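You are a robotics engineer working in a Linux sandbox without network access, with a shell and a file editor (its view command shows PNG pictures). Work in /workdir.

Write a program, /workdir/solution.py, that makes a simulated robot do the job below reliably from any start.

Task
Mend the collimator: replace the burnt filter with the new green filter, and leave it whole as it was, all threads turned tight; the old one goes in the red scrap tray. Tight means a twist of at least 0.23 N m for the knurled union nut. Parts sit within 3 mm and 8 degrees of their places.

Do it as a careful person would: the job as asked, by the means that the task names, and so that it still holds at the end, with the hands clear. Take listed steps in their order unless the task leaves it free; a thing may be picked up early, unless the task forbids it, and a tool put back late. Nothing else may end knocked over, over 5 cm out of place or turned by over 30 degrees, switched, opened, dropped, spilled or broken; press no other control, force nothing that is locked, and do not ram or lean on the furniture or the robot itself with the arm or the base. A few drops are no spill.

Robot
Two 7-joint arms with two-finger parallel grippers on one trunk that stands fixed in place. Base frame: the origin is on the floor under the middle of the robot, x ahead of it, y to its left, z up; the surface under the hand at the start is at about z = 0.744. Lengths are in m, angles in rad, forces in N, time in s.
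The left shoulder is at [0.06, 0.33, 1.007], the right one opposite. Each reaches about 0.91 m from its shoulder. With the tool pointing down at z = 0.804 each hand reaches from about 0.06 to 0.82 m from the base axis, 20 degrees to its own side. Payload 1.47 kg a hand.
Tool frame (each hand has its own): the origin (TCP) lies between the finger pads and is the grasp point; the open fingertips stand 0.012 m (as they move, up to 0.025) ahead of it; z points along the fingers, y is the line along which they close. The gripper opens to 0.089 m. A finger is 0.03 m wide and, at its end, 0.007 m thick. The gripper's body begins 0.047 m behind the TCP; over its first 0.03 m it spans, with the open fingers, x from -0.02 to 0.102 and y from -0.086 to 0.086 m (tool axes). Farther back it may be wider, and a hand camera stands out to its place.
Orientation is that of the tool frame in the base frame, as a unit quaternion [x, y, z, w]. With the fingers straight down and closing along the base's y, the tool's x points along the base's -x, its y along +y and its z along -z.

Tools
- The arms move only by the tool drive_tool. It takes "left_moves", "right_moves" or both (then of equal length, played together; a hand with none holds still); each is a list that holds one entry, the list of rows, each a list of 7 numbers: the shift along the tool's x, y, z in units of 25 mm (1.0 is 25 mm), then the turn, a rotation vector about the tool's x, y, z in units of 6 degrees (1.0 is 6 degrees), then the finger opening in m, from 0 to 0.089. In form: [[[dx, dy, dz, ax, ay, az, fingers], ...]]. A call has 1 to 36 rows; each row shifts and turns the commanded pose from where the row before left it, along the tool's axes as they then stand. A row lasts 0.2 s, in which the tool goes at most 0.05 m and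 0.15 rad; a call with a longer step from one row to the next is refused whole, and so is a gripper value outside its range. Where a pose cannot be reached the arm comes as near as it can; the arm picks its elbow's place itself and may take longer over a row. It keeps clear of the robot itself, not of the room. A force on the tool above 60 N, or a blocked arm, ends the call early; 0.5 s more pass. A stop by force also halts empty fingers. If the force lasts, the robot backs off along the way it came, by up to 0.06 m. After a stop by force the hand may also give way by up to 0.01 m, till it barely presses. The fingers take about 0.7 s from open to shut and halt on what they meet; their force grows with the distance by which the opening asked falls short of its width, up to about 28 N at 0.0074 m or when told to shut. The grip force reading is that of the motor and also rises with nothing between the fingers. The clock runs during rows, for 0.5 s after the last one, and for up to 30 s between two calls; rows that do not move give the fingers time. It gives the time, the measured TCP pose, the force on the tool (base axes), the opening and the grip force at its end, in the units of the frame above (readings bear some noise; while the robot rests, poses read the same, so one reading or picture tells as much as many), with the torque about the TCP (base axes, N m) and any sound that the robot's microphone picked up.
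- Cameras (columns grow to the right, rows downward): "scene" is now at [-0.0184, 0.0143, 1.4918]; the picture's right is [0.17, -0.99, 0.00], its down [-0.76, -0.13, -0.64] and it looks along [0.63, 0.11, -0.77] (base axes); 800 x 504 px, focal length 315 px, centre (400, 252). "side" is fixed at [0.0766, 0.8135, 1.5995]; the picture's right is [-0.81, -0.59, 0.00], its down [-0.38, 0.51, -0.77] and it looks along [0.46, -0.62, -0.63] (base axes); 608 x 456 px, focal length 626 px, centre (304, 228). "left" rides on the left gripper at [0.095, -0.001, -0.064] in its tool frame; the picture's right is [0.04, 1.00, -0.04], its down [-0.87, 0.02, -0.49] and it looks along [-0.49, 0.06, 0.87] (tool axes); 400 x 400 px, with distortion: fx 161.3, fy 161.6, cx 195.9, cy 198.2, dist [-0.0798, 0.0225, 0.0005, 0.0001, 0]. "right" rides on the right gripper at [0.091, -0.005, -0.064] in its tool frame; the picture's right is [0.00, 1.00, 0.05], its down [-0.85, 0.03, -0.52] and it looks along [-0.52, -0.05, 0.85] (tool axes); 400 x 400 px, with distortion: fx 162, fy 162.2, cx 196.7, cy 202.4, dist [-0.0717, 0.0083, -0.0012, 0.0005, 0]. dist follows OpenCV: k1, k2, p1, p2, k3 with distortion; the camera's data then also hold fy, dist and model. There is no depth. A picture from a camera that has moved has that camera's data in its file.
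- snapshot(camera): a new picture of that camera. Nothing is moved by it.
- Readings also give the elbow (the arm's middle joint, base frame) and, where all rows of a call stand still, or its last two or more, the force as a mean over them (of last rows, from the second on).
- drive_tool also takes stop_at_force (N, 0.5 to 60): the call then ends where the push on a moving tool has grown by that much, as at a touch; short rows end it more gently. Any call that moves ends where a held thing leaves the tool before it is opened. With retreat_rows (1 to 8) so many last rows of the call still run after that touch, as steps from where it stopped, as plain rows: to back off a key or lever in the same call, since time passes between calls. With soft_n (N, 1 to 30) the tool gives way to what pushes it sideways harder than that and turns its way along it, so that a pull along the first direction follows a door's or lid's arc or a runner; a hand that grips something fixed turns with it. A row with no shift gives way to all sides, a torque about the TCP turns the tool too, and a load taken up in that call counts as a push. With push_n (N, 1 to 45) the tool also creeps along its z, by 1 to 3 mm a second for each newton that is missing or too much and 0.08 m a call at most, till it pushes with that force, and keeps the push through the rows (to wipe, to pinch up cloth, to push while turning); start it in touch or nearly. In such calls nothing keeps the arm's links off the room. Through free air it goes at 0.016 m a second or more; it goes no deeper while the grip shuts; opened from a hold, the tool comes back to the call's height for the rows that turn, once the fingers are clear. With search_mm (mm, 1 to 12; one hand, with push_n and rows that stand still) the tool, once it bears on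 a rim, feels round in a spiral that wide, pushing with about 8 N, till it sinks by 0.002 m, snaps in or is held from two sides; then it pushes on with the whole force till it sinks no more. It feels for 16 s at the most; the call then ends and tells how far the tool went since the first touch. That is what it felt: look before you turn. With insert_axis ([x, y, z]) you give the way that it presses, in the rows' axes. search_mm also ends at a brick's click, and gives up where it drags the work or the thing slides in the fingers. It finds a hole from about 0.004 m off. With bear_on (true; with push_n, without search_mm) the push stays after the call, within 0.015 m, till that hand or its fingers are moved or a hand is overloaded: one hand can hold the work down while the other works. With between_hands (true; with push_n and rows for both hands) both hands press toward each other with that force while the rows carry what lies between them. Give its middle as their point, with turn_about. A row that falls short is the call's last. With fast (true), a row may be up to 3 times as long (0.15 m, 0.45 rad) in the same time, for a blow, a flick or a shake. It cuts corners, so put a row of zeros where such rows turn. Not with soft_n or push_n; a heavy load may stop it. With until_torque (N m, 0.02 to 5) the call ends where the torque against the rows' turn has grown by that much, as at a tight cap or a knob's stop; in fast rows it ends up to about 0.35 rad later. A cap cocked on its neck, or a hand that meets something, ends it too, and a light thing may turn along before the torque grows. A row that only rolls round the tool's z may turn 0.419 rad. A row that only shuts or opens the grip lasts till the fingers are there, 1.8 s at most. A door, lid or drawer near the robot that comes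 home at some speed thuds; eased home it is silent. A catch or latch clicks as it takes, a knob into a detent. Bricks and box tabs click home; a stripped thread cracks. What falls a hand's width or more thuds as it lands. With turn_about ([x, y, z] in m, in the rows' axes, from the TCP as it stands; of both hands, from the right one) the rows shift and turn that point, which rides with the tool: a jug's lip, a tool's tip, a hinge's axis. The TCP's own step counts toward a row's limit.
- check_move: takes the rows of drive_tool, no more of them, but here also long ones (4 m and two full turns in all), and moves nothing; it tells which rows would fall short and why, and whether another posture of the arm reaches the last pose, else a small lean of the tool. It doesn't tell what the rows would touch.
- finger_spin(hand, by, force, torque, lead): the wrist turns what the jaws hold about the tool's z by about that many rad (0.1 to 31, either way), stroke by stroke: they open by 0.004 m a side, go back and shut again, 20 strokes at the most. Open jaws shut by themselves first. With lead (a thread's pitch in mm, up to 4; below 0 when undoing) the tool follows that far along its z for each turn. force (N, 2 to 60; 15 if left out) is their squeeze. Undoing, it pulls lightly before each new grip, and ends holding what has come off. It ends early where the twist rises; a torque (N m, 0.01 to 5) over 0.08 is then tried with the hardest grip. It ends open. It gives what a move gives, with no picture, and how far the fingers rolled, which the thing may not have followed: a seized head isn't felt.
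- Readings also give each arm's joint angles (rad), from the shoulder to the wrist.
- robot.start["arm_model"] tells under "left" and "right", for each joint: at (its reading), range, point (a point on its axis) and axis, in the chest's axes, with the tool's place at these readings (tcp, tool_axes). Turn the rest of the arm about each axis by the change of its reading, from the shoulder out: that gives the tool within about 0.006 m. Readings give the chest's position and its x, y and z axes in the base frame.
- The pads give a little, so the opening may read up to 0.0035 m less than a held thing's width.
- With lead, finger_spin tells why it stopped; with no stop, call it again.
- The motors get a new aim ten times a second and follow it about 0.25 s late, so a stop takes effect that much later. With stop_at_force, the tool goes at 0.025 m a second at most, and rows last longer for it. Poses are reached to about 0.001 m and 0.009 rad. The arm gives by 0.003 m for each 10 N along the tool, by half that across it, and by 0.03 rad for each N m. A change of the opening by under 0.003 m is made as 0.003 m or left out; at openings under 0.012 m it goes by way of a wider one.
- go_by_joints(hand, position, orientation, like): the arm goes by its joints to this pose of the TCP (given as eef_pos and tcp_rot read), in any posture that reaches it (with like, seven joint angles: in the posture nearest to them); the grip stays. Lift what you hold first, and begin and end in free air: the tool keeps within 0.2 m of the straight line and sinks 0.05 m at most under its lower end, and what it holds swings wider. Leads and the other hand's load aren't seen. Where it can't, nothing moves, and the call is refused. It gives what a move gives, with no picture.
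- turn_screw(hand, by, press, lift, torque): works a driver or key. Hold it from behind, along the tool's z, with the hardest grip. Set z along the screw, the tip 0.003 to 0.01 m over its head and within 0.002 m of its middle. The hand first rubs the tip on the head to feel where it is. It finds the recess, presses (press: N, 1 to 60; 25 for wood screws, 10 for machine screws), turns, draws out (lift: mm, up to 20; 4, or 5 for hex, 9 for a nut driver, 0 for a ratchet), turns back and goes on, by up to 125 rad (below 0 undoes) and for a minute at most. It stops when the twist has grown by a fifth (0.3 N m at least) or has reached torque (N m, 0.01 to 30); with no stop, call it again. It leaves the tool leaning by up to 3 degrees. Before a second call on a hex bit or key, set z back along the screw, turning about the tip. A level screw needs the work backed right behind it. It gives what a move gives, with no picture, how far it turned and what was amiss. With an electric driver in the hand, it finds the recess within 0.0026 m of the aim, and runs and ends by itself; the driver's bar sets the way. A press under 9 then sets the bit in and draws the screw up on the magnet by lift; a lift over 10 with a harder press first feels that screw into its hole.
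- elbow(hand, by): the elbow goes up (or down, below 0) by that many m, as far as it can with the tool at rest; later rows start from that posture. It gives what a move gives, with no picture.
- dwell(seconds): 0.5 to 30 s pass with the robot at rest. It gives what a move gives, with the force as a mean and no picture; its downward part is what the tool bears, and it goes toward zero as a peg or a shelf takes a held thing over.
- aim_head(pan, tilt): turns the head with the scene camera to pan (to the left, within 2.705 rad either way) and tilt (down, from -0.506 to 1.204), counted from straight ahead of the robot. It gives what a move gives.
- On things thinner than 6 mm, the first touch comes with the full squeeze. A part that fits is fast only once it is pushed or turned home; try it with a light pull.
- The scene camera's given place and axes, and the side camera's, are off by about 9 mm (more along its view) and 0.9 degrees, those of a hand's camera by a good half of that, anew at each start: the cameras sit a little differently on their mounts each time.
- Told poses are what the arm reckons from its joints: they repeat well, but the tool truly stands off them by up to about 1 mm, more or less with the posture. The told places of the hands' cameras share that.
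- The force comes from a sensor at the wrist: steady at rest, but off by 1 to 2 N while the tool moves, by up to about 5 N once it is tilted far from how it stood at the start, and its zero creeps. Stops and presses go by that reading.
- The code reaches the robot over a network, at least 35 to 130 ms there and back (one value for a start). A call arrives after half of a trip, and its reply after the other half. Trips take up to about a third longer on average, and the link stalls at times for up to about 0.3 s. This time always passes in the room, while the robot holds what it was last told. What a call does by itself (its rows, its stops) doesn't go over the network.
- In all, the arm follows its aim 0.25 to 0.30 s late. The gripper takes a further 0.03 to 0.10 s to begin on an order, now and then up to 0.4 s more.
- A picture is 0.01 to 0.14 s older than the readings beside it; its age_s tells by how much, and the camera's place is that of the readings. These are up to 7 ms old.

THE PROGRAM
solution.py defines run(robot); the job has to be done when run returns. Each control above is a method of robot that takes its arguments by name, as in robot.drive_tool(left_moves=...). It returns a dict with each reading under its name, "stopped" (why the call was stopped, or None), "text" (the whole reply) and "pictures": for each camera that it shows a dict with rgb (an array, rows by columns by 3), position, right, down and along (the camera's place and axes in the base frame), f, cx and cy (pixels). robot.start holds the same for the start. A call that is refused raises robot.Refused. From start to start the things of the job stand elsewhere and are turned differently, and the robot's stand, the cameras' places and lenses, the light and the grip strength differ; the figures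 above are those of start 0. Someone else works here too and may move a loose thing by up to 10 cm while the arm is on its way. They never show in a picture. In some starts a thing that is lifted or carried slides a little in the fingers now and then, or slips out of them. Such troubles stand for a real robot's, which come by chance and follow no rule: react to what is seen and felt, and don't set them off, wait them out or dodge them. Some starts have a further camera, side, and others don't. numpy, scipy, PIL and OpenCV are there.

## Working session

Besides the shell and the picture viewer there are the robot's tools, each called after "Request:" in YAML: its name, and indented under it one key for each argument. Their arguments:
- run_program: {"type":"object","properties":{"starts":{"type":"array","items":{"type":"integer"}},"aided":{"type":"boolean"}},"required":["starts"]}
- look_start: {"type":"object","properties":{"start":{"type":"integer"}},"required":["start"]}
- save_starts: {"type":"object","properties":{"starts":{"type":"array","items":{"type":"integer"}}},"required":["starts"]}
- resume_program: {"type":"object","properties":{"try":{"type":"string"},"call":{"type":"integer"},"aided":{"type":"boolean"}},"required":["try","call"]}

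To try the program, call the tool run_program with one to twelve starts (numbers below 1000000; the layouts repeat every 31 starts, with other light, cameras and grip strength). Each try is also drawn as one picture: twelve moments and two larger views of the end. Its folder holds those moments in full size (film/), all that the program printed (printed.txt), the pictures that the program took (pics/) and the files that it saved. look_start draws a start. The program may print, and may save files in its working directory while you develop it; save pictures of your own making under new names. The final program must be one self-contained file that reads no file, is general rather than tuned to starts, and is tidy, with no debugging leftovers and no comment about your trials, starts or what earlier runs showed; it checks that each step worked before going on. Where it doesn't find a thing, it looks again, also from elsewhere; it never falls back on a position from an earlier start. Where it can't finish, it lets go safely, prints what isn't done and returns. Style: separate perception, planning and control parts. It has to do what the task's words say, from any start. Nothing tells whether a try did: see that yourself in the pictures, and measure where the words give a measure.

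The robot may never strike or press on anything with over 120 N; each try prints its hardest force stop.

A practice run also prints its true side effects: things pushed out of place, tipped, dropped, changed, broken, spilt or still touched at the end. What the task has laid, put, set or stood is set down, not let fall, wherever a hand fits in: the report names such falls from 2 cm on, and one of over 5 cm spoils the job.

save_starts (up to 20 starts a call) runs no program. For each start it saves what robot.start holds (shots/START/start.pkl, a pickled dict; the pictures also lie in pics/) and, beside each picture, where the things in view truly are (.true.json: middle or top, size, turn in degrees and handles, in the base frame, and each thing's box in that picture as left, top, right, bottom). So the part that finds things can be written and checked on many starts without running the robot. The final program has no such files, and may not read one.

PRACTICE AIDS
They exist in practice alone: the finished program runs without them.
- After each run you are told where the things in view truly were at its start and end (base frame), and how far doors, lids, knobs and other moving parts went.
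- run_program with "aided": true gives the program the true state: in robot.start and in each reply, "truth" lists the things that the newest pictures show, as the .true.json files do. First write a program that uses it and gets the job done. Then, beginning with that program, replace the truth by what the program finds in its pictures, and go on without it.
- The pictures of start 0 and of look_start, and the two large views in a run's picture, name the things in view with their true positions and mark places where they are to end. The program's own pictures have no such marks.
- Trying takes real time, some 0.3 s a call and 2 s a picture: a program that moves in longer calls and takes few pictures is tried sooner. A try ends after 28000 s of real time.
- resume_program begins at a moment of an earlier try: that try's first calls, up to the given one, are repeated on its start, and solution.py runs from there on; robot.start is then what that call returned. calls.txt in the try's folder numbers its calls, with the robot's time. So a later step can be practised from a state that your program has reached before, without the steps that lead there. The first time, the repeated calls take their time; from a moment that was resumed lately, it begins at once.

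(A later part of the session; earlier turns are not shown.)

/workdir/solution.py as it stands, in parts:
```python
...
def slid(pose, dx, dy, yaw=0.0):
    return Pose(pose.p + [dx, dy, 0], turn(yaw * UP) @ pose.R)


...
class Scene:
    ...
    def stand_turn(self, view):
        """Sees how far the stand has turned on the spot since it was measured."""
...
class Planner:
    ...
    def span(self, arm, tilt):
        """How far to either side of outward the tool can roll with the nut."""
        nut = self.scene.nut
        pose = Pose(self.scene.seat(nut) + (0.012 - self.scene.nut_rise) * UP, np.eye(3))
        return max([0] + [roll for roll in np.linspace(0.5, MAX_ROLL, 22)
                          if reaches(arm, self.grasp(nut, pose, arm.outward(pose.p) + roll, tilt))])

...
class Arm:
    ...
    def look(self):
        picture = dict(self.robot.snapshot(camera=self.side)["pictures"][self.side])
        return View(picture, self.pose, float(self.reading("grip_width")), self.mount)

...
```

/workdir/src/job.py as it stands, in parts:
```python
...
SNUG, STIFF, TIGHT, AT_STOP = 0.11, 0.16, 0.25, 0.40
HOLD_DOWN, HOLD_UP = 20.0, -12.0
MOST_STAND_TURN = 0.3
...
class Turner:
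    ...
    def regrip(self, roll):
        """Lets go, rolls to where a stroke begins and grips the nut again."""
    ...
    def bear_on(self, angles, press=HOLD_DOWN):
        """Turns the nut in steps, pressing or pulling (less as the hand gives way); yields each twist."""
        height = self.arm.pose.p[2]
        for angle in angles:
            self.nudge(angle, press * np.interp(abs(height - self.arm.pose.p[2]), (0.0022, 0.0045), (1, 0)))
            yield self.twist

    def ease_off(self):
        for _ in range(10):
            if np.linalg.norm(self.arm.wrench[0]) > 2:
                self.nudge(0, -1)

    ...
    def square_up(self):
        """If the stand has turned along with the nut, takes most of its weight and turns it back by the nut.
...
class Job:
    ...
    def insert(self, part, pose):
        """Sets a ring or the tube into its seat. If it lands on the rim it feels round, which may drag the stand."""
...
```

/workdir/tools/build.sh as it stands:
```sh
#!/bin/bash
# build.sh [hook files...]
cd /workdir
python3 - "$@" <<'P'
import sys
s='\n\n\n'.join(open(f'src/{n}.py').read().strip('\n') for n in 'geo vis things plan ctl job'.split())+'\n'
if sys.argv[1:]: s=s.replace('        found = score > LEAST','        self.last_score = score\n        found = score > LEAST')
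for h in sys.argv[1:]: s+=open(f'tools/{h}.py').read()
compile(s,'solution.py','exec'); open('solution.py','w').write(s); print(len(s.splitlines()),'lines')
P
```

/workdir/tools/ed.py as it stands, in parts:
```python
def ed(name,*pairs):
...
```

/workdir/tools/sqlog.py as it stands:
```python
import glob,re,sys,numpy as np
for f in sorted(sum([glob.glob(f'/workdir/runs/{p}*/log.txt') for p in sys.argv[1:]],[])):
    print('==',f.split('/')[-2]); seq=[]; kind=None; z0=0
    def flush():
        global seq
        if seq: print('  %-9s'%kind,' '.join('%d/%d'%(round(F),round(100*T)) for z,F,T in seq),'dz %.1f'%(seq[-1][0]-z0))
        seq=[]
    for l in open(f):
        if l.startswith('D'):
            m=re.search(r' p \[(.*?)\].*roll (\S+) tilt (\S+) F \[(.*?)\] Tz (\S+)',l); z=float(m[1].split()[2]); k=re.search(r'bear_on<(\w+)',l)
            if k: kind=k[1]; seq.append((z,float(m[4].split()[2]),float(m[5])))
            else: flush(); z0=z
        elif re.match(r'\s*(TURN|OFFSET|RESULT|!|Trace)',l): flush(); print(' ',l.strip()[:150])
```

Request:
run_program:
  starts: [241,244,205,237]
  aided: true

```text
start 241: the program ran to its end; ended at 151 s after 138 calls; force stops 0; side effects: none; picture: runs/039_start241/film.png
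truly, at the start (base frame, m): collimator service stand middle [0.622, -0.045, 0.763], turned -135.0 degrees; green filter middle [0.641, 0.133, 0.758], turned 96.0 degrees; brass collimator tube middle [0.622, -0.045, 0.832], turned -135.0 degrees; knurled union nut middle [0.622, -0.045, 0.797], turned -135.0 degrees; red scrap tray top [0.589, -0.22, 0.748], turned 115.0 degrees; red scrap tray middle [0.589, -0.22, 0.758], turned -65.0 degrees; lint-free cloth middle [0.664, -0.552, 0.854], its own corners [[0.761, -0.612, 0.854], [0.725, -0.459, 0.855], [0.571, -0.493, 0.856], [0.607, -0.646, 0.855]], 100% lying open; alumina grit tub middle [0.382, -0.477, 0.833], turned 14.0 degrees; service board middle [0.631, 0.145, 0.747], turned -98.0 degrees; conical flask middle [0.55, 0.412, 0.816], turned -111.0 degrees; crystallising dish middle [0.396, -0.068, 0.76], turned -124.0 degrees; sponge middle [0.857, -0.546, 0.87]
truly, at the end (base frame, m): collimator service stand middle [0.625, -0.047, 0.763], turned -145.0 degrees; green filter middle [0.641, 0.133, 0.758], turned 96.0 degrees; brass collimator tube middle [0.625, -0.047, 0.832], turned -144.0 degrees; knurled union nut middle [0.625, -0.047, 0.797], turned -145.0 degrees; red scrap tray top [0.589, -0.22, 0.748], turned 115.0 degrees; alumina grit tub middle [0.382, -0.477, 0.833], turned 14.0 degrees; conical flask middle [0.55, 0.412, 0.816], turned -111.0 degrees; lint-free cloth middle [0.664, -0.552, 0.854], its own corners [[0.761, -0.612, 0.854], [0.725, -0.459, 0.855], [0.571, -0.493, 0.856], [0.607, -0.646, 0.855]], 100% lying open

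start 244: the program ran to its end; ended at 194 s after 179 calls; force stops 0; side effects: none; picture: runs/039_start244/film.png
truly, at the start (base frame, m): collimator service stand middle [0.705, 0.019, 0.751], turned -65.0 degrees; green filter middle [0.647, 0.168, 0.747], turned 103.0 degrees; brass collimator tube middle [0.705, 0.019, 0.823], turned -65.0 degrees; knurled union nut middle [0.705, 0.019, 0.786], turned -65.0 degrees; red scrap tray top [0.664, -0.218, 0.735], turned 99.0 degrees; crystallising dish middle [0.455, -0.109, 0.747], turned -105.0 degrees; bench cleaner spray middle [0.46, -0.404, 0.866], turned -16.0 degrees; lab beaker middle [0.433, 0.38, 0.779], turned 12.0 degrees; service board middle [0.607, 0.178, 0.735], turned -88.0 degrees; long-stemmed green ball middle [0.562, -0.06, 0.784], turned 20.0 degrees; red scrap tray middle [0.664, -0.218, 0.745], turned -81.0 degrees
truly, at the end (base frame, m): collimator service stand middle [0.707, 0.019, 0.751], turned -93.0 degrees; green filter middle [0.647, 0.168, 0.747], turned 103.0 degrees; brass collimator tube middle [0.707, 0.019, 0.823], turned -93.0 degrees; knurled union nut middle [0.707, 0.019, 0.786], turned -93.0 degrees; red scrap tray top [0.664, -0.218, 0.735], turned 99.0 degrees; bench cleaner spray middle [0.46, -0.404, 0.866], turned -16.0 degrees; lab beaker middle [0.433, 0.38, 0.779], turned 12.0 degrees

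start 205: the program ran to its end; ended at 170 s after 145 calls; force stops 0; side effects: none; picture: runs/039_start205/film.png
truly, at the start (base frame, m): collimator service stand middle [0.724, 0.068, 0.754], turned -92.0 degrees; green filter middle [0.521, 0.166, 0.75], turned -109.0 degrees; brass collimator tube middle [0.724, 0.068, 0.822], turned -92.0 degrees; knurled union nut middle [0.724, 0.068, 0.787], turned -92.0 degrees; red scrap tray top [0.584, -0.126, 0.738], turned 106.0 degrees; service board middle [0.569, 0.229, 0.738], turned -83.0 degrees; crystallising dish middle [0.474, 0.036, 0.749], turned -86.0 degrees; reagent jar middle [0.436, -0.363, 0.789], turned 49.0 degrees; red scrap tray middle [0.584, -0.126, 0.748], turned -74.0 degrees
truly, at the end (base frame, m): collimator service stand middle [0.725, 0.067, 0.754], turned -104.0 degrees; green filter middle [0.521, 0.166, 0.75], turned -109.0 degrees; brass collimator tube middle [0.726, 0.067, 0.822], turned -104.0 degrees; knurled union nut middle [0.725, 0.067, 0.787], turned -104.0 degrees; red scrap tray top [0.584, -0.126, 0.738], turned 106.0 degrees; reagent jar middle [0.436, -0.363, 0.789], turned 49.0 degrees; lint-free cloth middle [0.654, -0.475, 0.845], its own corners [[0.749, -0.539, 0.845], [0.719, -0.385, 0.846], [0.564, -0.412, 0.847], [0.594, -0.567, 0.846]], 100% lying open; service board middle [0.569, 0.229, 0.738], turned -83.0 degrees

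start 237: the program ran to its end; ended at 188 s after 165 calls; force stops 0; side effects: none; picture: runs/039_start237/film.png
truly, at the start (base frame, m): collimator service stand middle [0.608, -0.139, 0.771], turned -75.0 degrees; green filter middle [0.536, 0.0, 0.766], turned 59.0 degrees; brass collimator tube middle [0.608, -0.139, 0.846], turned -75.0 degrees; knurled union nut middle [0.608, -0.139, 0.807], turned -75.0 degrees; red scrap tray top [0.588, -0.33, 0.754], turned 87.0 degrees; crystallising dish middle [0.442, -0.19, 0.764], turned -148.0 degrees; red scrap tray middle [0.588, -0.33, 0.765], turned -93.0 degrees; service board middle [0.551, 0.043, 0.754], turned -60.0 degrees; lint-free cloth middle [0.628, -0.647, 0.86], its own corners [[0.721, -0.714, 0.86], [0.695, -0.559, 0.861], [0.54, -0.582, 0.862], [0.566, -0.737, 0.861]], 100% lying open; collimator leaflet middle [0.851, -0.192, 0.882], turned -102.0 degrees
truly, at the end (base frame, m): collimator service stand middle [0.609, -0.138, 0.771], turned -76.0 degrees; green filter middle [0.536, 0.0, 0.766], turned 59.0 degrees; brass collimator tube middle [0.609, -0.138, 0.846], turned -76.0 degrees; knurled union nut middle [0.609, -0.138, 0.807], turned -76.0 degrees; red scrap tray top [0.588, -0.33, 0.754], turned 87.0 degrees; crystallising dish middle [0.442, -0.19, 0.764], turned -148.0 degrees; red scrap tray middle [0.588, -0.33, 0.765], turned -93.0 degrees; lint-free cloth middle [0.628, -0.647, 0.86], its own corners [[0.721, -0.714, 0.86], [0.695, -0.559, 0.861], [0.54, -0.582, 0.862], [0.566, -0.737, 0.861]], 100% lying open
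```

```bash
cd /workdir && python3 tools/sqlog.py 039; tools/build.sh
```

```text
== 039_start205
  tighten   5/-16 9/-8 12/22 16/17 16/28 16/28 18/23 14/29 12/32 12/24 11/30 11/31 dz -3.5
  TURN -12.4 deg share 0.99 other 0.76 cpu 0.2 true yaw -104.0 nut-stand 0.0
  OFFSET -0.7
  tighten   5/-4 8/-4 12/23 14/29 16/24 17/23 17/20 15/25 12/18 10/17 10/25 8/24 6/23 dz -3.8
  TURN 22.6 deg share 0.98 other 0.75 cpu 0.2 true yaw -109.0 nut-stand 0.0
  square_up -6/-1 -12/-2 -13/-1 -13/0 -13/-2 -13/-1 -12/3 -12/1 -12/2 -13/0 -12/0 -13/1 -12/-3 dz 0.3
  TURN -0.8 deg share 0.98 other 0.76 cpu 0.2 true yaw -133.0 nut-stand 0.0
  RESULT True
  OFFSET 0.5
  tighten   6/-2 10/-2 14/23 15/32 17/32 17/33 18/30 18/29 15/34 13/31 dz -3.3
  TURN -38.9 deg share 0.99 other 0.77 cpu 0.2 true yaw -142.0 nut-stand 0.0
  square_up -6/0 -12/0 -13/0 -13/-5 -13/-6 -13/-5 -12/-1 -12/-7 -12/-6 -12/-6 -12/-1 -12/-6 -12/-2 -12/-4 -12/-1 -12/-7 -12/-5 -12/-4 -12/-5 -12/-6 dz 0.0
  TURN -0.8 deg share 0.98 other 0.75 cpu 0.1 true yaw -104.0 nut-stand 0.0
  RESULT True
== 039_start237
  tighten   6/-24 10/-25 15/18 16/11 15/13 10/26 8/26 6/20 5/12 5/29 7/33 6/43 dz -3.9
  TURN -0.0 deg share 0.96 other 0.30 cpu 0.2 true yaw -75.0 nut-stand 0.0
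  OFFSET -0.7
  tighten   7/0 12/-1 16/62 dz -0.2
  TURN 40.0 deg share 0.97 other 0.38 cpu 0.2 true yaw -75.0 nut-stand 0.0
  square_up -6/1 -8/1 -12/0 -12/29 -14/18 -12/8 -12/6 -12/29 -8/74 -5/64 -5/69 -6/58 -4/53 -3/48 -3/39 -3/36 -1/31 -2/17 0/15 0/28 -2/64 dz 4.4
  TURN 39.4 deg share 0.97 other 0.37 cpu 0.2 true yaw -75.0 nut-stand 359.0
  square_up -7/1 -10/-1 -11/1 -13/32 -13/22 -12/20 -11/6 -9/8 -7/53 -6/66 -6/66 -6/60 -2/53 -2/49 -5/37 -2/30 -2/29 0/26 0/18 0/14 0/59 dz 4.4
  TURN 38.8 deg share 0.97 other 0.32 cpu 0.2 true yaw -76.0 nut-stand 0.0
  square_up -7/0 -10/-3 -10/0 -14/28 -13/23 -13/16 -10/9 -11/10 -7/57 -4/66 -5/64 -5/57 -3/49 -3/46 -3/40 -1/35 2/27 0/17 -2/14 -1/49 dz 4.6
  RESULT True
  OFFSET 0.5
  tighten   5/1 11/-2 17/49 dz -0.1
  TURN 9.7 deg share 0.96 other 0.35 cpu 0.2 true yaw -76.0 nut-stand 0.0
  RESULT True
== 039_start241
  tighten   6/-14 11/-7 14/21 17/23 18/24 18/42 dz -0.2
  TURN -7.6 deg share 0.93 other 0.42 cpu 0.2 true yaw -143.0 nut-stand 0.0
  OFFSET -0.7
  tighten   6/0 10/0 13/26 16/34 18/41 dz 0.0
  TURN 27.1 deg share 0.90 other 0.32 cpu 0.2 true yaw -148.0 nut-stand 0.0
  square_up -5/2 -12/-2 -14/1 -13/6 -13/3 -13/5 -11/5 -13/-1 -12/4 -11/3 -13/1 -13/5 -11/7 -11/4 -13/3 dz 0.3
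  TURN -0.0 deg share 0.88 other 0.63 cpu 0.2 true yaw -175.0 nut-stand 0.0
  RESULT True
  OFFSET 0.5
  tighten   5/-3 9/-4 13/20 16/31 18/36 19/40 19/35 16/24 15/36 10/27 10/29 8/28 dz -3.7
  TURN -43.0 deg share 0.86 other 0.58 cpu 0.2 true yaw 170.0 nut-stand 0.0
  square_up -4/1 -12/1 -14/1 -13/0 -13/-4 -13/-3 -11/-6 -12/-4 -11/-4 -11/-4 -12/0 -13/-3 -11/-5 -11/-4 -13/-4 -11/-1 -12/-4 -12/-1 -12/-1 -12/-4 -11/-2 -13/-3 dz 1.5
  TURN 2.2 deg share 0.94 other 0.68 cpu 0.2 true yaw -145.0 nut-stand 0.0
  RESULT True
== 039_start244
  tighten   6/-22 8/-22 13/21 16/20 16/24 18/38 17/42 dz -1.6
  TURN -0.1 deg share 0.97 other 0.74 cpu 0.2 true yaw -65.0 nut-stand 0.0
  OFFSET -0.7
  tighten   4/-2 9/-3 13/37 15/36 15/34 17/48 dz -1.5
  TURN 40.1 deg share 0.98 other 0.75 cpu 0.2 true yaw -65.0 nut-stand 359.0
  square_up -4/1 -10/3 -13/3 -14/21 -15/17 -13/24 -12/27 -12/24 -13/26 -12/25 -12/27 -12/28 -13/21 -12/24 -12/29 -12/25 -11/26 -12/31 -11/27 -13/24 -13/24 dz 1.9
  TURN 8.9 deg share 0.97 other 0.74 cpu 0.2 true yaw -97.0 nut-stand 0.0
  RESULT True
  OFFSET 0.5
  tighten   5/2 9/0 13/58 dz 0.0
  TURN -19.7 deg share 0.97 other 0.75 cpu 0.2 true yaw -97.0 nut-stand 0.0
  square_up -6/1 -9/1 -10/2 -15/-19 dz 0.0
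  tighten   5/-1 9/-3 13/22 14/33 16/26 17/30 17/21 18/22 16/29 12/68 dz -3.4
  TURN -19.3 deg share 0.93 other 0.74 cpu 0.2 true yaw -96.0 nut-stand 0.0
  square_up -6/2 -8/-1 -10/-1 -15/-7 -15/-11 -13/-17 dz 0.1
  tighten   5/-1 9/-3 12/10 17/18 17/29 dz -0.4
  TURN -16.4 deg share 0.97 other 0.76 cpu 0.2 true yaw -93.0 nut-stand 0.0
  RESULT True
1906 lines
```

```bash
cd /workdir && python3 - <<'P'
import sys; sys.path.insert(0,'tools')
from ed import ed
ed('job',
'''        self.span = planner.span(arm, tilt)
''','''        self.span = planner.span(arm, tilt)
        self.stand_follows = True
''',
('    def square_up(self):','    def loosen'),
'''    def square_up(self):
        """If the stand has turned along with the nut, takes much of its weight and turns it back by the nut.

        If it resists, that is given up, and false is told once, as the nut may have come loose instead.
        """
        plate = self.scene.plate
        for _ in range(3 if self.stand_follows else 0):
            angle = np.clip(-self.scene.stand_turn(self.arm.look()), -2 * self.span, 2 * self.span)
            if abs(angle) < MOST_STAND_TURN:
                break
            self.regrip(-angle / 2)
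            count = 1 + int(abs(angle) / 0.04)
            steps = [0] * 3 + [angle / count] * count
            self.stand_follows = all(-STIFF < twist < AT_STOP for twist in self.bear_on(steps, HOLD_UP))
            self.ease_off()
            if not self.stand_follows:
                print("The service stand has turned along with the nut and doesn't turn back.")
                return False
            plate.pose = slid(plate.pose, 0, 0, angle)
        return True

''')
P
tools/build.sh && md5sum solution.py && awk 'length>120' solution.py | wc -l && (python3 -m pyflakes solution.py 2>&1 | head -5); grep -n "open(\|pickle\|truth\|bear_down" solution.py; cp solution.py tmp/final_candidate_3.py; rm -rf tmp/src_final3; cp -r src tmp/src_final3; sed -n '/    def bear_on/,/^# ====/p' src/job.py | sed -n '/def undo/,$p'
```

```text
1909 lines
08f7f16400ab285a5d0bca6f45b1fe37  solution.py
0
python3.13: No module named pyflakes
    def undo(self):
        """Unscrews the nut, and ends holding it just above the thread."""
        stiff = self.scene.nut_rise < SEATED_RISE
        for _ in range(int(8 * np.pi / self.span) + 8):
            self.regrip(-self.span)
            if stiff and not self.loosen():
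                self.square_up()
                continue
            held = relative(self.arm.pose, self.nut.pose)
            if self.scene.nut_rise < THREAD_LENGTH or not self.lifts_off():
                stiff = self.stroke(self.span, STIFF, -2.0)
                if stiff or not self.lifts_off():
                    continue
            self.scene.nut_rise = THREAD_LENGTH
            self.nut.pose = Pose(chained(self.arm.pose, held).p, np.eye(3))
            return
        raise Unfinished("the union nut doesn't come off")

    def do_up(self):
        """Runs the nut down till it resists and tightens it. It must have gone down its whole thread.

        After the first turn the hand bears on it, so that the stand doesn't turn along when the nut seats.
        """
        for _ in range(int(8 * np.pi / self.span) + 8):
            if self.roll < 0.3 - self.span:
                self.regrip(self.span)
            press = 1.5 if self.scene.nut_rise > THREAD_LENGTH - 2 * np.pi * LEAD else HOLD_DOWN / 2
            if not self.stroke(-self.span, 0.12, press):
                self.nudge(0, 0)
            elif self.tighten():
                if self.scene.nut_rise > SEATED_RISE:
                    self.scene.sound_layers = 0
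                    raise Mishap("the union nut jams on its thread")
                return
        raise Mishap("the union nut doesn't take its thread")

    def tighten(self):
        """Turns on in small steps, with fresh grips, till the nut is tight; tells false if it still runs freely.

        It is tight at its stop, or when it has borne the full twist over many steps while the pads or the stand slip.
        """
        twists = []
        for attempt in range(5):
            spent = self.roll < 0.6 - self.span
            if attempt or spent:
                self.regrip(self.span if spent else self.roll)
            for count, twist in enumerate(self.bear_on([0] * 2 + [-0.03] * 14)):
                twists.append(twist)
                tight = twist > AT_STOP or twist > TIGHT and sum(borne > TIGHT for borne in twists) >= 8 - attempt
                if tight or count > 5 and max(twists[-4:]) < 0.07:
                    break
            self.ease_off()
            if max(twists[-4:]) < SNUG:
                return False
            if self.square_up() and tight:
                return True
        raise Unfinished("something slips before the union nut is tight")


# ======================================================================================================================
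```

Request:
run_program:
  starts: [267,268,269,270,271,272,273,274,275,276,277,278]

```text
start 267: the program ran to its end; ended at 539 s after 325 calls; force stops 0; side effects: none; picture: runs/040_start267/film.png
truly, at the start (base frame, m): collimator service stand middle [0.724, 0.068, 0.754], turned -92.0 degrees; green filter middle [0.521, 0.166, 0.75], turned -109.0 degrees; brass collimator tube middle [0.724, 0.068, 0.822], turned -92.0 degrees; knurled union nut middle [0.724, 0.068, 0.787], turned -92.0 degrees; red scrap tray top [0.584, -0.126, 0.738], turned 106.0 degrees; reagent jar middle [0.436, -0.363, 0.789], turned 49.0 degrees; red scrap tray middle [0.584, -0.126, 0.748], turned -74.0 degrees; service board middle [0.569, 0.229, 0.738], turned -83.0 degrees; crystallising dish middle [0.474, 0.036, 0.749], turned -86.0 degrees; lint-free cloth middle [0.654, -0.475, 0.845], its own corners [[0.749, -0.539, 0.845], [0.719, -0.385, 0.846], [0.564, -0.412, 0.847], [0.594, -0.567, 0.846]], 100% lying open
truly, at the end (base frame, m): collimator service stand middle [0.72, 0.07, 0.754], turned -92.0 degrees; green filter middle [0.72, 0.07, 0.777], turned 148.0 degrees; brass collimator tube middle [0.72, 0.07, 0.822], turned -113.0 degrees; knurled union nut middle [0.72, 0.07, 0.787], turned -161.0 degrees; burnt filter middle [0.583, -0.125, 0.746], turned -42.0 degrees; red scrap tray top [0.584, -0.126, 0.738], turned 106.0 degrees; reagent jar middle [0.436, -0.363, 0.789], turned 49.0 degrees; lint-free cloth middle [0.654, -0.475, 0.845], its own corners [[0.749, -0.539, 0.845], [0.719, -0.385, 0.846], [0.564, -0.412, 0.847], [0.594, -0.567, 0.846]], 100% lying open

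start 268: the program ran to its end; ended at 439 s after 266 calls; force stops 0; side effects: none; picture: runs/040_start268/film.png
truly, at the start (base frame, m): collimator service stand middle [0.608, -0.139, 0.771], turned -75.0 degrees; green filter middle [0.536, 0.0, 0.766], turned 59.0 degrees; brass collimator tube middle [0.608, -0.139, 0.846], turned -75.0 degrees; knurled union nut middle [0.608, -0.139, 0.807], turned -75.0 degrees; red scrap tray top [0.588, -0.33, 0.754], turned 87.0 degrees; crystallising dish middle [0.442, -0.19, 0.764], turned -148.0 degrees; service board middle [0.551, 0.043, 0.754], turned -60.0 degrees; red scrap tray middle [0.588, -0.33, 0.765], turned -93.0 degrees; lint-free cloth middle [0.628, -0.647, 0.86], its own corners [[0.721, -0.714, 0.86], [0.695, -0.559, 0.861], [0.54, -0.582, 0.862], [0.566, -0.737, 0.861]], 100% lying open; collimator leaflet middle [0.851, -0.192, 0.882], turned -102.0 degrees
truly, at the end (base frame, m): collimator service stand middle [0.607, -0.139, 0.771], turned -75.0 degrees; green filter middle [0.607, -0.139, 0.796], turned 60.0 degrees; brass collimator tube middle [0.608, -0.139, 0.846], turned -51.0 degrees; knurled union nut middle [0.607, -0.139, 0.807], turned -104.0 degrees; burnt filter middle [0.592, -0.331, 0.762], turned -40.0 degrees; red scrap tray top [0.588, -0.33, 0.754], turned 87.0 degrees; crystallising dish middle [0.442, -0.19, 0.764], turned -148.0 degrees; red scrap tray middle [0.588, -0.33, 0.765], turned -93.0 degrees; lint-free cloth middle [0.628, -0.647, 0.86], its own corners [[0.721, -0.714, 0.86], [0.695, -0.559, 0.861], [0.54, -0.582, 0.862], [0.566, -0.737, 0.861]], 100% lying open

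start 269: the program ran to its end; ended at 469 s after 289 calls; force stops 0; side effects: none; picture: runs/040_start269/film.png
truly, at the start (base frame, m): collimator service stand middle [0.696, 0.039, 0.767], turned -70.0 degrees; green filter middle [0.682, 0.137, 0.762], turned -48.0 degrees; brass collimator tube middle [0.696, 0.039, 0.841], turned -70.0 degrees; knurled union nut middle [0.696, 0.039, 0.803], turned -70.0 degrees; red scrap tray top [0.678, -0.143, 0.75], turned 75.0 degrees; service board middle [0.652, 0.201, 0.75], turned -74.0 degrees; crystallising dish middle [0.493, -0.044, 0.761], turned -64.0 degrees; red scrap tray middle [0.678, -0.143, 0.761], turned -105.0 degrees
truly, at the end (base frame, m): collimator service stand middle [0.698, 0.039, 0.767], turned -71.0 degrees; green filter middle [0.698, 0.039, 0.792], turned -161.0 degrees; brass collimator tube middle [0.698, 0.038, 0.841], turned -71.0 degrees; knurled union nut middle [0.698, 0.039, 0.803], turned -103.0 degrees; burnt filter middle [0.679, -0.144, 0.758], turned -82.0 degrees; red scrap tray top [0.678, -0.143, 0.75], turned 75.0 degrees

start 270: the program ran to its end; ended at 436 s after 251 calls; force stops 0; side effects: none; picture: runs/040_start270/film.png
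truly, at the start (base frame, m): collimator service stand middle [0.563, -0.006, 0.75], turned -91.0 degrees; green filter middle [0.492, 0.232, 0.739], turned 68.0 degrees; brass collimator tube middle [0.563, -0.006, 0.815], turned -91.0 degrees; knurled union nut middle [0.563, -0.006, 0.783], turned -176.0 degrees; red scrap tray top [0.545, -0.16, 0.736], turned 77.0 degrees; red scrap tray middle [0.545, -0.16, 0.746], turned -103.0 degrees; crystallising dish middle [0.454, 0.019, 0.747], turned -92.0 degrees; service board middle [0.606, 0.164, 0.736], turned -87.0 degrees; conical flask middle [0.428, 0.388, 0.804], turned -146.0 degrees; lint-free cloth middle [0.59, -0.522, 0.843], its own corners [[0.681, -0.592, 0.843], [0.66, -0.436, 0.844], [0.504, -0.454, 0.845], [0.525, -0.61, 0.843]], 100% lying open; long-stemmed green ball middle [0.587, 0.377, 0.787], turned 170.0 degrees
truly, at the end (base frame, m): collimator service stand middle [0.563, -0.005, 0.75], turned -93.0 degrees; green filter middle [0.563, -0.005, 0.772], turned 133.0 degrees; brass collimator tube middle [0.564, -0.005, 0.815], turned -72.0 degrees; knurled union nut middle [0.563, -0.005, 0.782], turned -151.0 degrees; burnt filter middle [0.546, -0.16, 0.743], turned -68.0 degrees; red scrap tray top [0.545, -0.16, 0.736], turned 77.0 degrees; conical flask middle [0.428, 0.388, 0.804], turned -146.0 degrees; lint-free cloth middle [0.59, -0.522, 0.843], its own corners [[0.681, -0.592, 0.843], [0.66, -0.436, 0.844], [0.504, -0.454, 0.845], [0.525, -0.61, 0.843]], 100% lying open; long-stemmed green ball middle [0.587, 0.377, 0.787], turned 170.0 degrees

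start 271: the program ran to its end; ended at 518 s after 282 calls; force stops 0; side effects: none; picture: runs/040_start271/film.png
truly, at the start (base frame, m): collimator service stand middle [0.7, -0.166, 0.762], turned -75.0 degrees; green filter middle [0.616, 0.055, 0.757], turned 81.0 degrees; brass collimator tube middle [0.7, -0.166, 0.838], turned -75.0 degrees; knurled union nut middle [0.7, -0.166, 0.799], turned -75.0 degrees; red scrap tray top [0.647, -0.326, 0.745], turned 70.0 degrees; wash bottle middle [0.451, -0.44, 0.845], turned -144.0 degrees; service board middle [0.641, 0.024, 0.745], turned -96.0 degrees; lab beaker middle [0.518, 0.307, 0.788], turned 56.0 degrees; reagent jar middle [0.653, 0.287, 0.796], turned -69.0 degrees; crystallising dish middle [0.445, -0.203, 0.756], turned -69.0 degrees; red scrap tray middle [0.647, -0.326, 0.755], turned -110.0 degrees; lint-free cloth middle [0.622, -0.685, 0.851], its own corners [[0.709, -0.759, 0.851], [0.697, -0.603, 0.852], [0.54, -0.612, 0.853], [0.552, -0.769, 0.852]], 100% lying open; laundry basket middle [0.868, 0.221, 0.787], turned 173.0 degrees; blue lab t-shirt middle [0.891, 0.227, 0.788], its own corners (two of the hem, then the upper outer ends) [[0.894, 0.321, 0.748], [0.909, 0.214, 0.746], [0.772, 0.321, 0.757], [0.959, 0.288, 0.746]], the middle of its top edge [0.846, 0.12, 0.749], 12% lying open
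truly, at the end (base frame, m): collimator service stand middle [0.7, -0.166, 0.762], turned -75.0 degrees; green filter middle [0.701, -0.165, 0.788], turned 96.0 degrees; brass collimator tube middle [0.701, -0.165, 0.838], turned -75.0 degrees; knurled union nut middle [0.7, -0.166, 0.799], turned -106.0 degrees; burnt filter middle [0.647, -0.317, 0.753], turned -3.0 degrees; red scrap tray top [0.647, -0.326, 0.745], turned 70.0 degrees; wash bottle middle [0.451, -0.44, 0.845], turned -144.0 degrees; lab beaker middle [0.518, 0.307, 0.788], turned 56.0 degrees; crystallising dish middle [0.445, -0.203, 0.756], turned -69.0 degrees; reagent jar middle [0.653, 0.287, 0.796], turned -69.0 degrees

start 272: the program ran to its end; ended at 517 s after 286 calls; force stops 0; side effects: none; picture: runs/040_start272/film.png
truly, at the start (base frame, m): collimator service stand middle [0.622, -0.045, 0.763], turned -135.0 degrees; green filter middle [0.641, 0.133, 0.758], turned 96.0 degrees; brass collimator tube middle [0.622, -0.045, 0.832], turned -135.0 degrees; knurled union nut middle [0.622, -0.045, 0.797], turned -135.0 degrees; red scrap tray top [0.589, -0.22, 0.748], turned 115.0 degrees; alumina grit tub middle [0.382, -0.477, 0.833], turned 14.0 degrees; red scrap tray middle [0.589, -0.22, 0.758], turned -65.0 degrees; crystallising dish middle [0.396, -0.068, 0.76], turned -124.0 degrees; service board middle [0.631, 0.145, 0.747], turned -98.0 degrees; conical flask middle [0.55, 0.412, 0.816], turned -111.0 degrees; lint-free cloth middle [0.664, -0.552, 0.854], its own corners [[0.761, -0.612, 0.854], [0.725, -0.459, 0.855], [0.571, -0.493, 0.856], [0.607, -0.646, 0.855]], 100% lying open
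truly, at the end (base frame, m): collimator service stand middle [0.62, -0.044, 0.763], turned -137.0 degrees; green filter middle [0.62, -0.044, 0.786], turned 63.0 degrees; brass collimator tube middle [0.621, -0.044, 0.832], turned -137.0 degrees; knurled union nut middle [0.62, -0.044, 0.797], turned -87.0 degrees; burnt filter middle [0.591, -0.22, 0.755], turned -151.0 degrees; red scrap tray top [0.589, -0.22, 0.748], turned 115.0 degrees; alumina grit tub middle [0.382, -0.477, 0.833], turned 14.0 degrees; conical flask middle [0.55, 0.412, 0.816], turned -111.0 degrees; lint-free cloth middle [0.664, -0.552, 0.854], its own corners [[0.761, -0.612, 0.854], [0.725, -0.459, 0.855], [0.571, -0.493, 0.856], [0.607, -0.646, 0.855]], 100% lying open

start 273: the program ran to its end; ended at 427 s after 255 calls; force stops 0; side effects: none; picture: runs/040_start273/film.png
truly, at the start (base frame, m): collimator service stand middle [0.68, 0.077, 0.753], turned -67.0 degrees; green filter middle [0.588, 0.209, 0.748], turned -135.0 degrees; brass collimator tube middle [0.68, 0.077, 0.829], turned -67.0 degrees; knurled union nut middle [0.68, 0.077, 0.79], turned -67.0 degrees; red scrap tray top [0.617, -0.107, 0.737], turned 81.0 degrees; long-stemmed green ball middle [0.502, -0.33, 0.791], turned -138.0 degrees; red scrap tray middle [0.617, -0.107, 0.747], turned -99.0 degrees; crystallising dish middle [0.507, 0.038, 0.747], turned -39.0 degrees; service board middle [0.566, 0.248, 0.736], turned -84.0 degrees; conical flask middle [0.462, 0.448, 0.805], turned -34.0 degrees; lint-free cloth middle [0.731, -0.434, 0.843], its own corners [[0.832, -0.487, 0.843], [0.786, -0.337, 0.844], [0.635, -0.381, 0.845], [0.681, -0.531, 0.844]],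 100% lying open
truly, at the end (base frame, m): collimator service stand middle [0.68, 0.077, 0.753], turned -67.0 degrees; green filter middle [0.68, 0.077, 0.779], turned -146.0 degrees; brass collimator tube middle [0.68, 0.077, 0.829], turned -72.0 degrees; knurled union nut middle [0.68, 0.077, 0.79], turned -129.0 degrees; burnt filter middle [0.603, -0.104, 0.745], turned 3.0 degrees; red scrap tray top [0.617, -0.108, 0.737], turned 81.0 degrees; conical flask middle [0.462, 0.448, 0.805], turned -34.0 degrees; long-stemmed green ball middle [0.502, -0.33, 0.791], turned -138.0 degrees; service board middle [0.566, 0.248, 0.736], turned -84.0 degrees

start 274: the program ran to its end; ended at 441 s after 253 calls; force stops 0; side effects: none; picture: runs/040_start274/film.png
truly, at the start (base frame, m): collimator service stand middle [0.628, 0.042, 0.754], turned -114.0 degrees; green filter middle [0.586, 0.143, 0.749], turned -32.0 degrees; brass collimator tube middle [0.628, 0.042, 0.823], turned -114.0 degrees; knurled union nut middle [0.628, 0.042, 0.788], turned -114.0 degrees; red scrap tray top [0.633, -0.154, 0.739], turned 62.0 degrees; crystallising dish middle [0.517, -0.069, 0.751], turned -84.0 degrees; red scrap tray middle [0.633, -0.154, 0.749], turned -118.0 degrees; service board middle [0.609, 0.208, 0.738], turned -105.0 degrees; conical flask middle [0.545, 0.461, 0.807], turned 141.0 degrees
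truly, at the end (base frame, m): collimator service stand middle [0.627, 0.042, 0.754], turned -114.0 degrees; green filter middle [0.628, 0.042, 0.777], turned -5.0 degrees; brass collimator tube middle [0.627, 0.042, 0.823], turned -111.0 degrees; knurled union nut middle [0.627, 0.042, 0.788], turned -80.0 degrees; burnt filter middle [0.623, -0.146, 0.746], turned -111.0 degrees; red scrap tray top [0.633, -0.154, 0.739], turned 62.0 degrees; conical flask middle [0.545, 0.461, 0.807], turned 141.0 degrees; lint-free cloth middle [0.683, -0.503, 0.845], its own corners [[0.778, -0.567, 0.845], [0.747, -0.413, 0.846], [0.593, -0.441, 0.847], [0.623, -0.595, 0.846]], 100% lying open

start 275: the program ran to its end; ended at 560 s after 327 calls; force stops 0; side effects: none; picture: runs/040_start275/film.png
truly, at the start (base frame, m): collimator service stand middle [0.705, 0.019, 0.751], turned -65.0 degrees; green filter middle [0.647, 0.168, 0.747], turned 103.0 degrees; brass collimator tube middle [0.705, 0.019, 0.823], turned -65.0 degrees; knurled union nut middle [0.705, 0.019, 0.786], turned -65.0 degrees; red scrap tray top [0.664, -0.218, 0.735], turned 99.0 degrees; crystallising dish middle [0.455, -0.109, 0.747], turned -105.0 degrees; long-stemmed green ball middle [0.562, -0.06, 0.784], turned 20.0 degrees; bench cleaner spray middle [0.46, -0.404, 0.866], turned -16.0 degrees; red scrap tray middle [0.664, -0.218, 0.745], turned -81.0 degrees; lab beaker middle [0.433, 0.38, 0.779], turned 12.0 degrees; service board middle [0.607, 0.178, 0.735], turned -88.0 degrees
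truly, at the end (base frame, m): collimator service stand middle [0.703, 0.022, 0.751], turned -67.0 degrees; green filter middle [0.703, 0.022, 0.776], turned 75.0 degrees; brass collimator tube middle [0.703, 0.022, 0.823], turned -52.0 degrees; knurled union nut middle [0.703, 0.022, 0.786], turned -150.0 degrees; burnt filter middle [0.665, -0.221, 0.743], turned 21.0 degrees; red scrap tray top [0.664, -0.218, 0.735], turned 99.0 degrees; bench cleaner spray middle [0.46, -0.404, 0.866], turned -16.0 degrees; lab beaker middle [0.433, 0.38, 0.779], turned 12.0 degrees

start 276: the program ran to its end; ended at 447 s after 258 calls; force stops 0; side effects: none; picture: runs/040_start276/film.png
truly, at the start (base frame, m): collimator service stand middle [0.683, 0.042, 0.759], turned -116.0 degrees; green filter middle [0.635, 0.214, 0.756], turned 114.0 degrees; brass collimator tube middle [0.683, 0.042, 0.83], turned -116.0 degrees; knurled union nut middle [0.683, 0.042, 0.794], turned -116.0 degrees; red scrap tray top [0.681, -0.185, 0.744], turned 72.0 degrees; bench cleaner spray middle [0.474, -0.387, 0.874], turned -167.0 degrees; crystallising dish middle [0.482, 0.019, 0.754], turned -93.0 degrees; red scrap tray middle [0.681, -0.185, 0.754], turned -108.0 degrees; service board middle [0.7, 0.214, 0.744], turned -93.0 degrees; lint-free cloth middle [0.689, -0.507, 0.85], its own corners [[0.777, -0.581, 0.85], [0.762, -0.424, 0.851], [0.606, -0.436, 0.852], [0.62, -0.593, 0.851]], 100% lying open
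truly, at the end (base frame, m): collimator service stand middle [0.683, 0.043, 0.759], turned -116.0 degrees; green filter middle [0.683, 0.043, 0.783], turned -70.0 degrees; brass collimator tube middle [0.684, 0.042, 0.83], turned -168.0 degrees; knurled union nut middle [0.683, 0.043, 0.794], turned -151.0 degrees; burnt filter middle [0.681, -0.182, 0.751], turned -151.0 degrees; red scrap tray top [0.681, -0.184, 0.744], turned 72.0 degrees; bench cleaner spray middle [0.474, -0.387, 0.874], turned -167.0 degrees; lint-free cloth middle [0.689, -0.507, 0.85], its own corners [[0.777, -0.581, 0.85], [0.762, -0.424, 0.851], [0.606, -0.436, 0.852], [0.62, -0.593, 0.851]], 100% lying open

start 277: the program ran to its end; ended at 458 s after 256 calls; force stops 0; side effects: none; picture: runs/040_start277/film.png
truly, at the start (base frame, m): collimator service stand middle [0.56, 0.018, 0.767], turned -99.0 degrees; green filter middle [0.618, 0.159, 0.763], turned -106.0 degrees; brass collimator tube middle [0.56, 0.018, 0.836], turned -99.0 degrees; knurled union nut middle [0.56, 0.018, 0.8], turned -99.0 degrees; red scrap tray top [0.625, -0.19, 0.752], turned 101.0 degrees; crystallising dish middle [0.386, -0.028, 0.762], turned -52.0 degrees; red scrap tray middle [0.625, -0.19, 0.762], turned -79.0 degrees; reagent jar middle [0.425, -0.372, 0.799], turned 86.0 degrees; service board middle [0.573, 0.192, 0.751], turned -83.0 degrees; long-stemmed green ball middle [0.474, 0.421, 0.799], turned -64.0 degrees
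truly, at the end (base frame, m): collimator service stand middle [0.557, 0.019, 0.767], turned -102.0 degrees; green filter middle [0.558, 0.019, 0.79], turned -97.0 degrees; brass collimator tube middle [0.558, 0.019, 0.836], turned -68.0 degrees; knurled union nut middle [0.557, 0.019, 0.8], turned -60.0 degrees; burnt filter middle [0.627, -0.187, 0.759], turned -138.0 degrees; red scrap tray top [0.626, -0.19, 0.752], turned 101.0 degrees; reagent jar middle [0.425, -0.372, 0.799], turned 86.0 degrees; long-stemmed green ball middle [0.474, 0.421, 0.799], turned -64.0 degrees; lint-free cloth middle [0.627, -0.509, 0.858], its own corners [[0.72, -0.575, 0.858], [0.693, -0.42, 0.859], [0.538, -0.445, 0.86], [0.565, -0.6, 0.859]], 100% lying open

start 278: the program ran to its end; ended at 443 s after 254 calls; force stops 0; side effects: none; picture: runs/040_start278/film.png
truly, at the start (base frame, m): collimator service stand middle [0.592, 0.026, 0.757], turned -65.0 degrees; green filter middle [0.614, 0.178, 0.753], turned 52.0 degrees; brass collimator tube middle [0.592, 0.026, 0.827], turned -65.0 degrees; knurled union nut middle [0.592, 0.026, 0.791], turned -65.0 degrees; red scrap tray top [0.565, -0.144, 0.741], turned 107.0 degrees; service board middle [0.554, 0.183, 0.741], turned -74.0 degrees; red scrap tray middle [0.565, -0.144, 0.751], turned -73.0 degrees; lint-free cloth middle [0.652, -0.506, 0.848], its own corners [[0.75, -0.566, 0.848], [0.712, -0.413, 0.849], [0.559, -0.448, 0.85], [0.597, -0.6, 0.849]], 100% lying open; crystallising dish middle [0.44, -0.066, 0.753], turned -115.0 degrees; laundry basket middle [0.749, 0.428, 0.784], turned -177.0 degrees; blue lab t-shirt middle [0.771, 0.437, 0.785], its own corners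 (two of the hem, then the upper outer ends) [[0.759, 0.53, 0.745], [0.791, 0.427, 0.743], [0.639, 0.511, 0.753], [0.828, 0.509, 0.742]], the middle of its top edge [0.744, 0.325, 0.746], 12% lying open; collimator leaflet middle [0.858, 0.03, 0.87], turned -84.0 degrees; sponge middle [0.846, -0.499, 0.863]
truly, at the end (base frame, m): collimator service stand middle [0.592, 0.026, 0.757], turned -65.0 degrees; green filter middle [0.592, 0.026, 0.781], turned 90.0 degrees; brass collimator tube middle [0.592, 0.026, 0.827], turned -67.0 degrees; knurled union nut middle [0.592, 0.026, 0.791], turned -169.0 degrees; burnt filter middle [0.563, -0.144, 0.749], turned -113.0 degrees; red scrap tray top [0.565, -0.144, 0.741], turned 107.0 degrees; lint-free cloth middle [0.652, -0.506, 0.848], its own corners [[0.75, -0.566, 0.848], [0.712, -0.413, 0.849], [0.559, -0.448, 0.85], [0.597, -0.6, 0.849]], 100% lying open
```

```bash
cd /workdir && ls runs/040_start267/pics | tail -8 && python3 - <<'P'
import glob,cv2,numpy as np
tiles=[]
for s in range(267,279):
    f=sorted(glob.glob(f'runs/040_start{s}/pics/*.png'))
    pair=[]
    for k in (-5,-1):
        im=cv2.imread(f[k])[60:330,90:310]; im=np.clip(im*(110/np.median(im[:60])),0,255).astype(np.uint8)
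        cv2.putText(im,f'{s} {k}',(3,14),0,0.45,(0,255,255),1); pair.append(im)
    tiles.append(np.hstack(pair))
cv2.imwrite('tmp/disc_check.png',np.vstack([np.hstack(tiles[i:i+3]) for i in range(0,12,3)]))
P
```

```text
271_left.json
271_left.png
275_left.json
275_left.png
279_left.json
279_left.png
366_left.json
366_left.png
```

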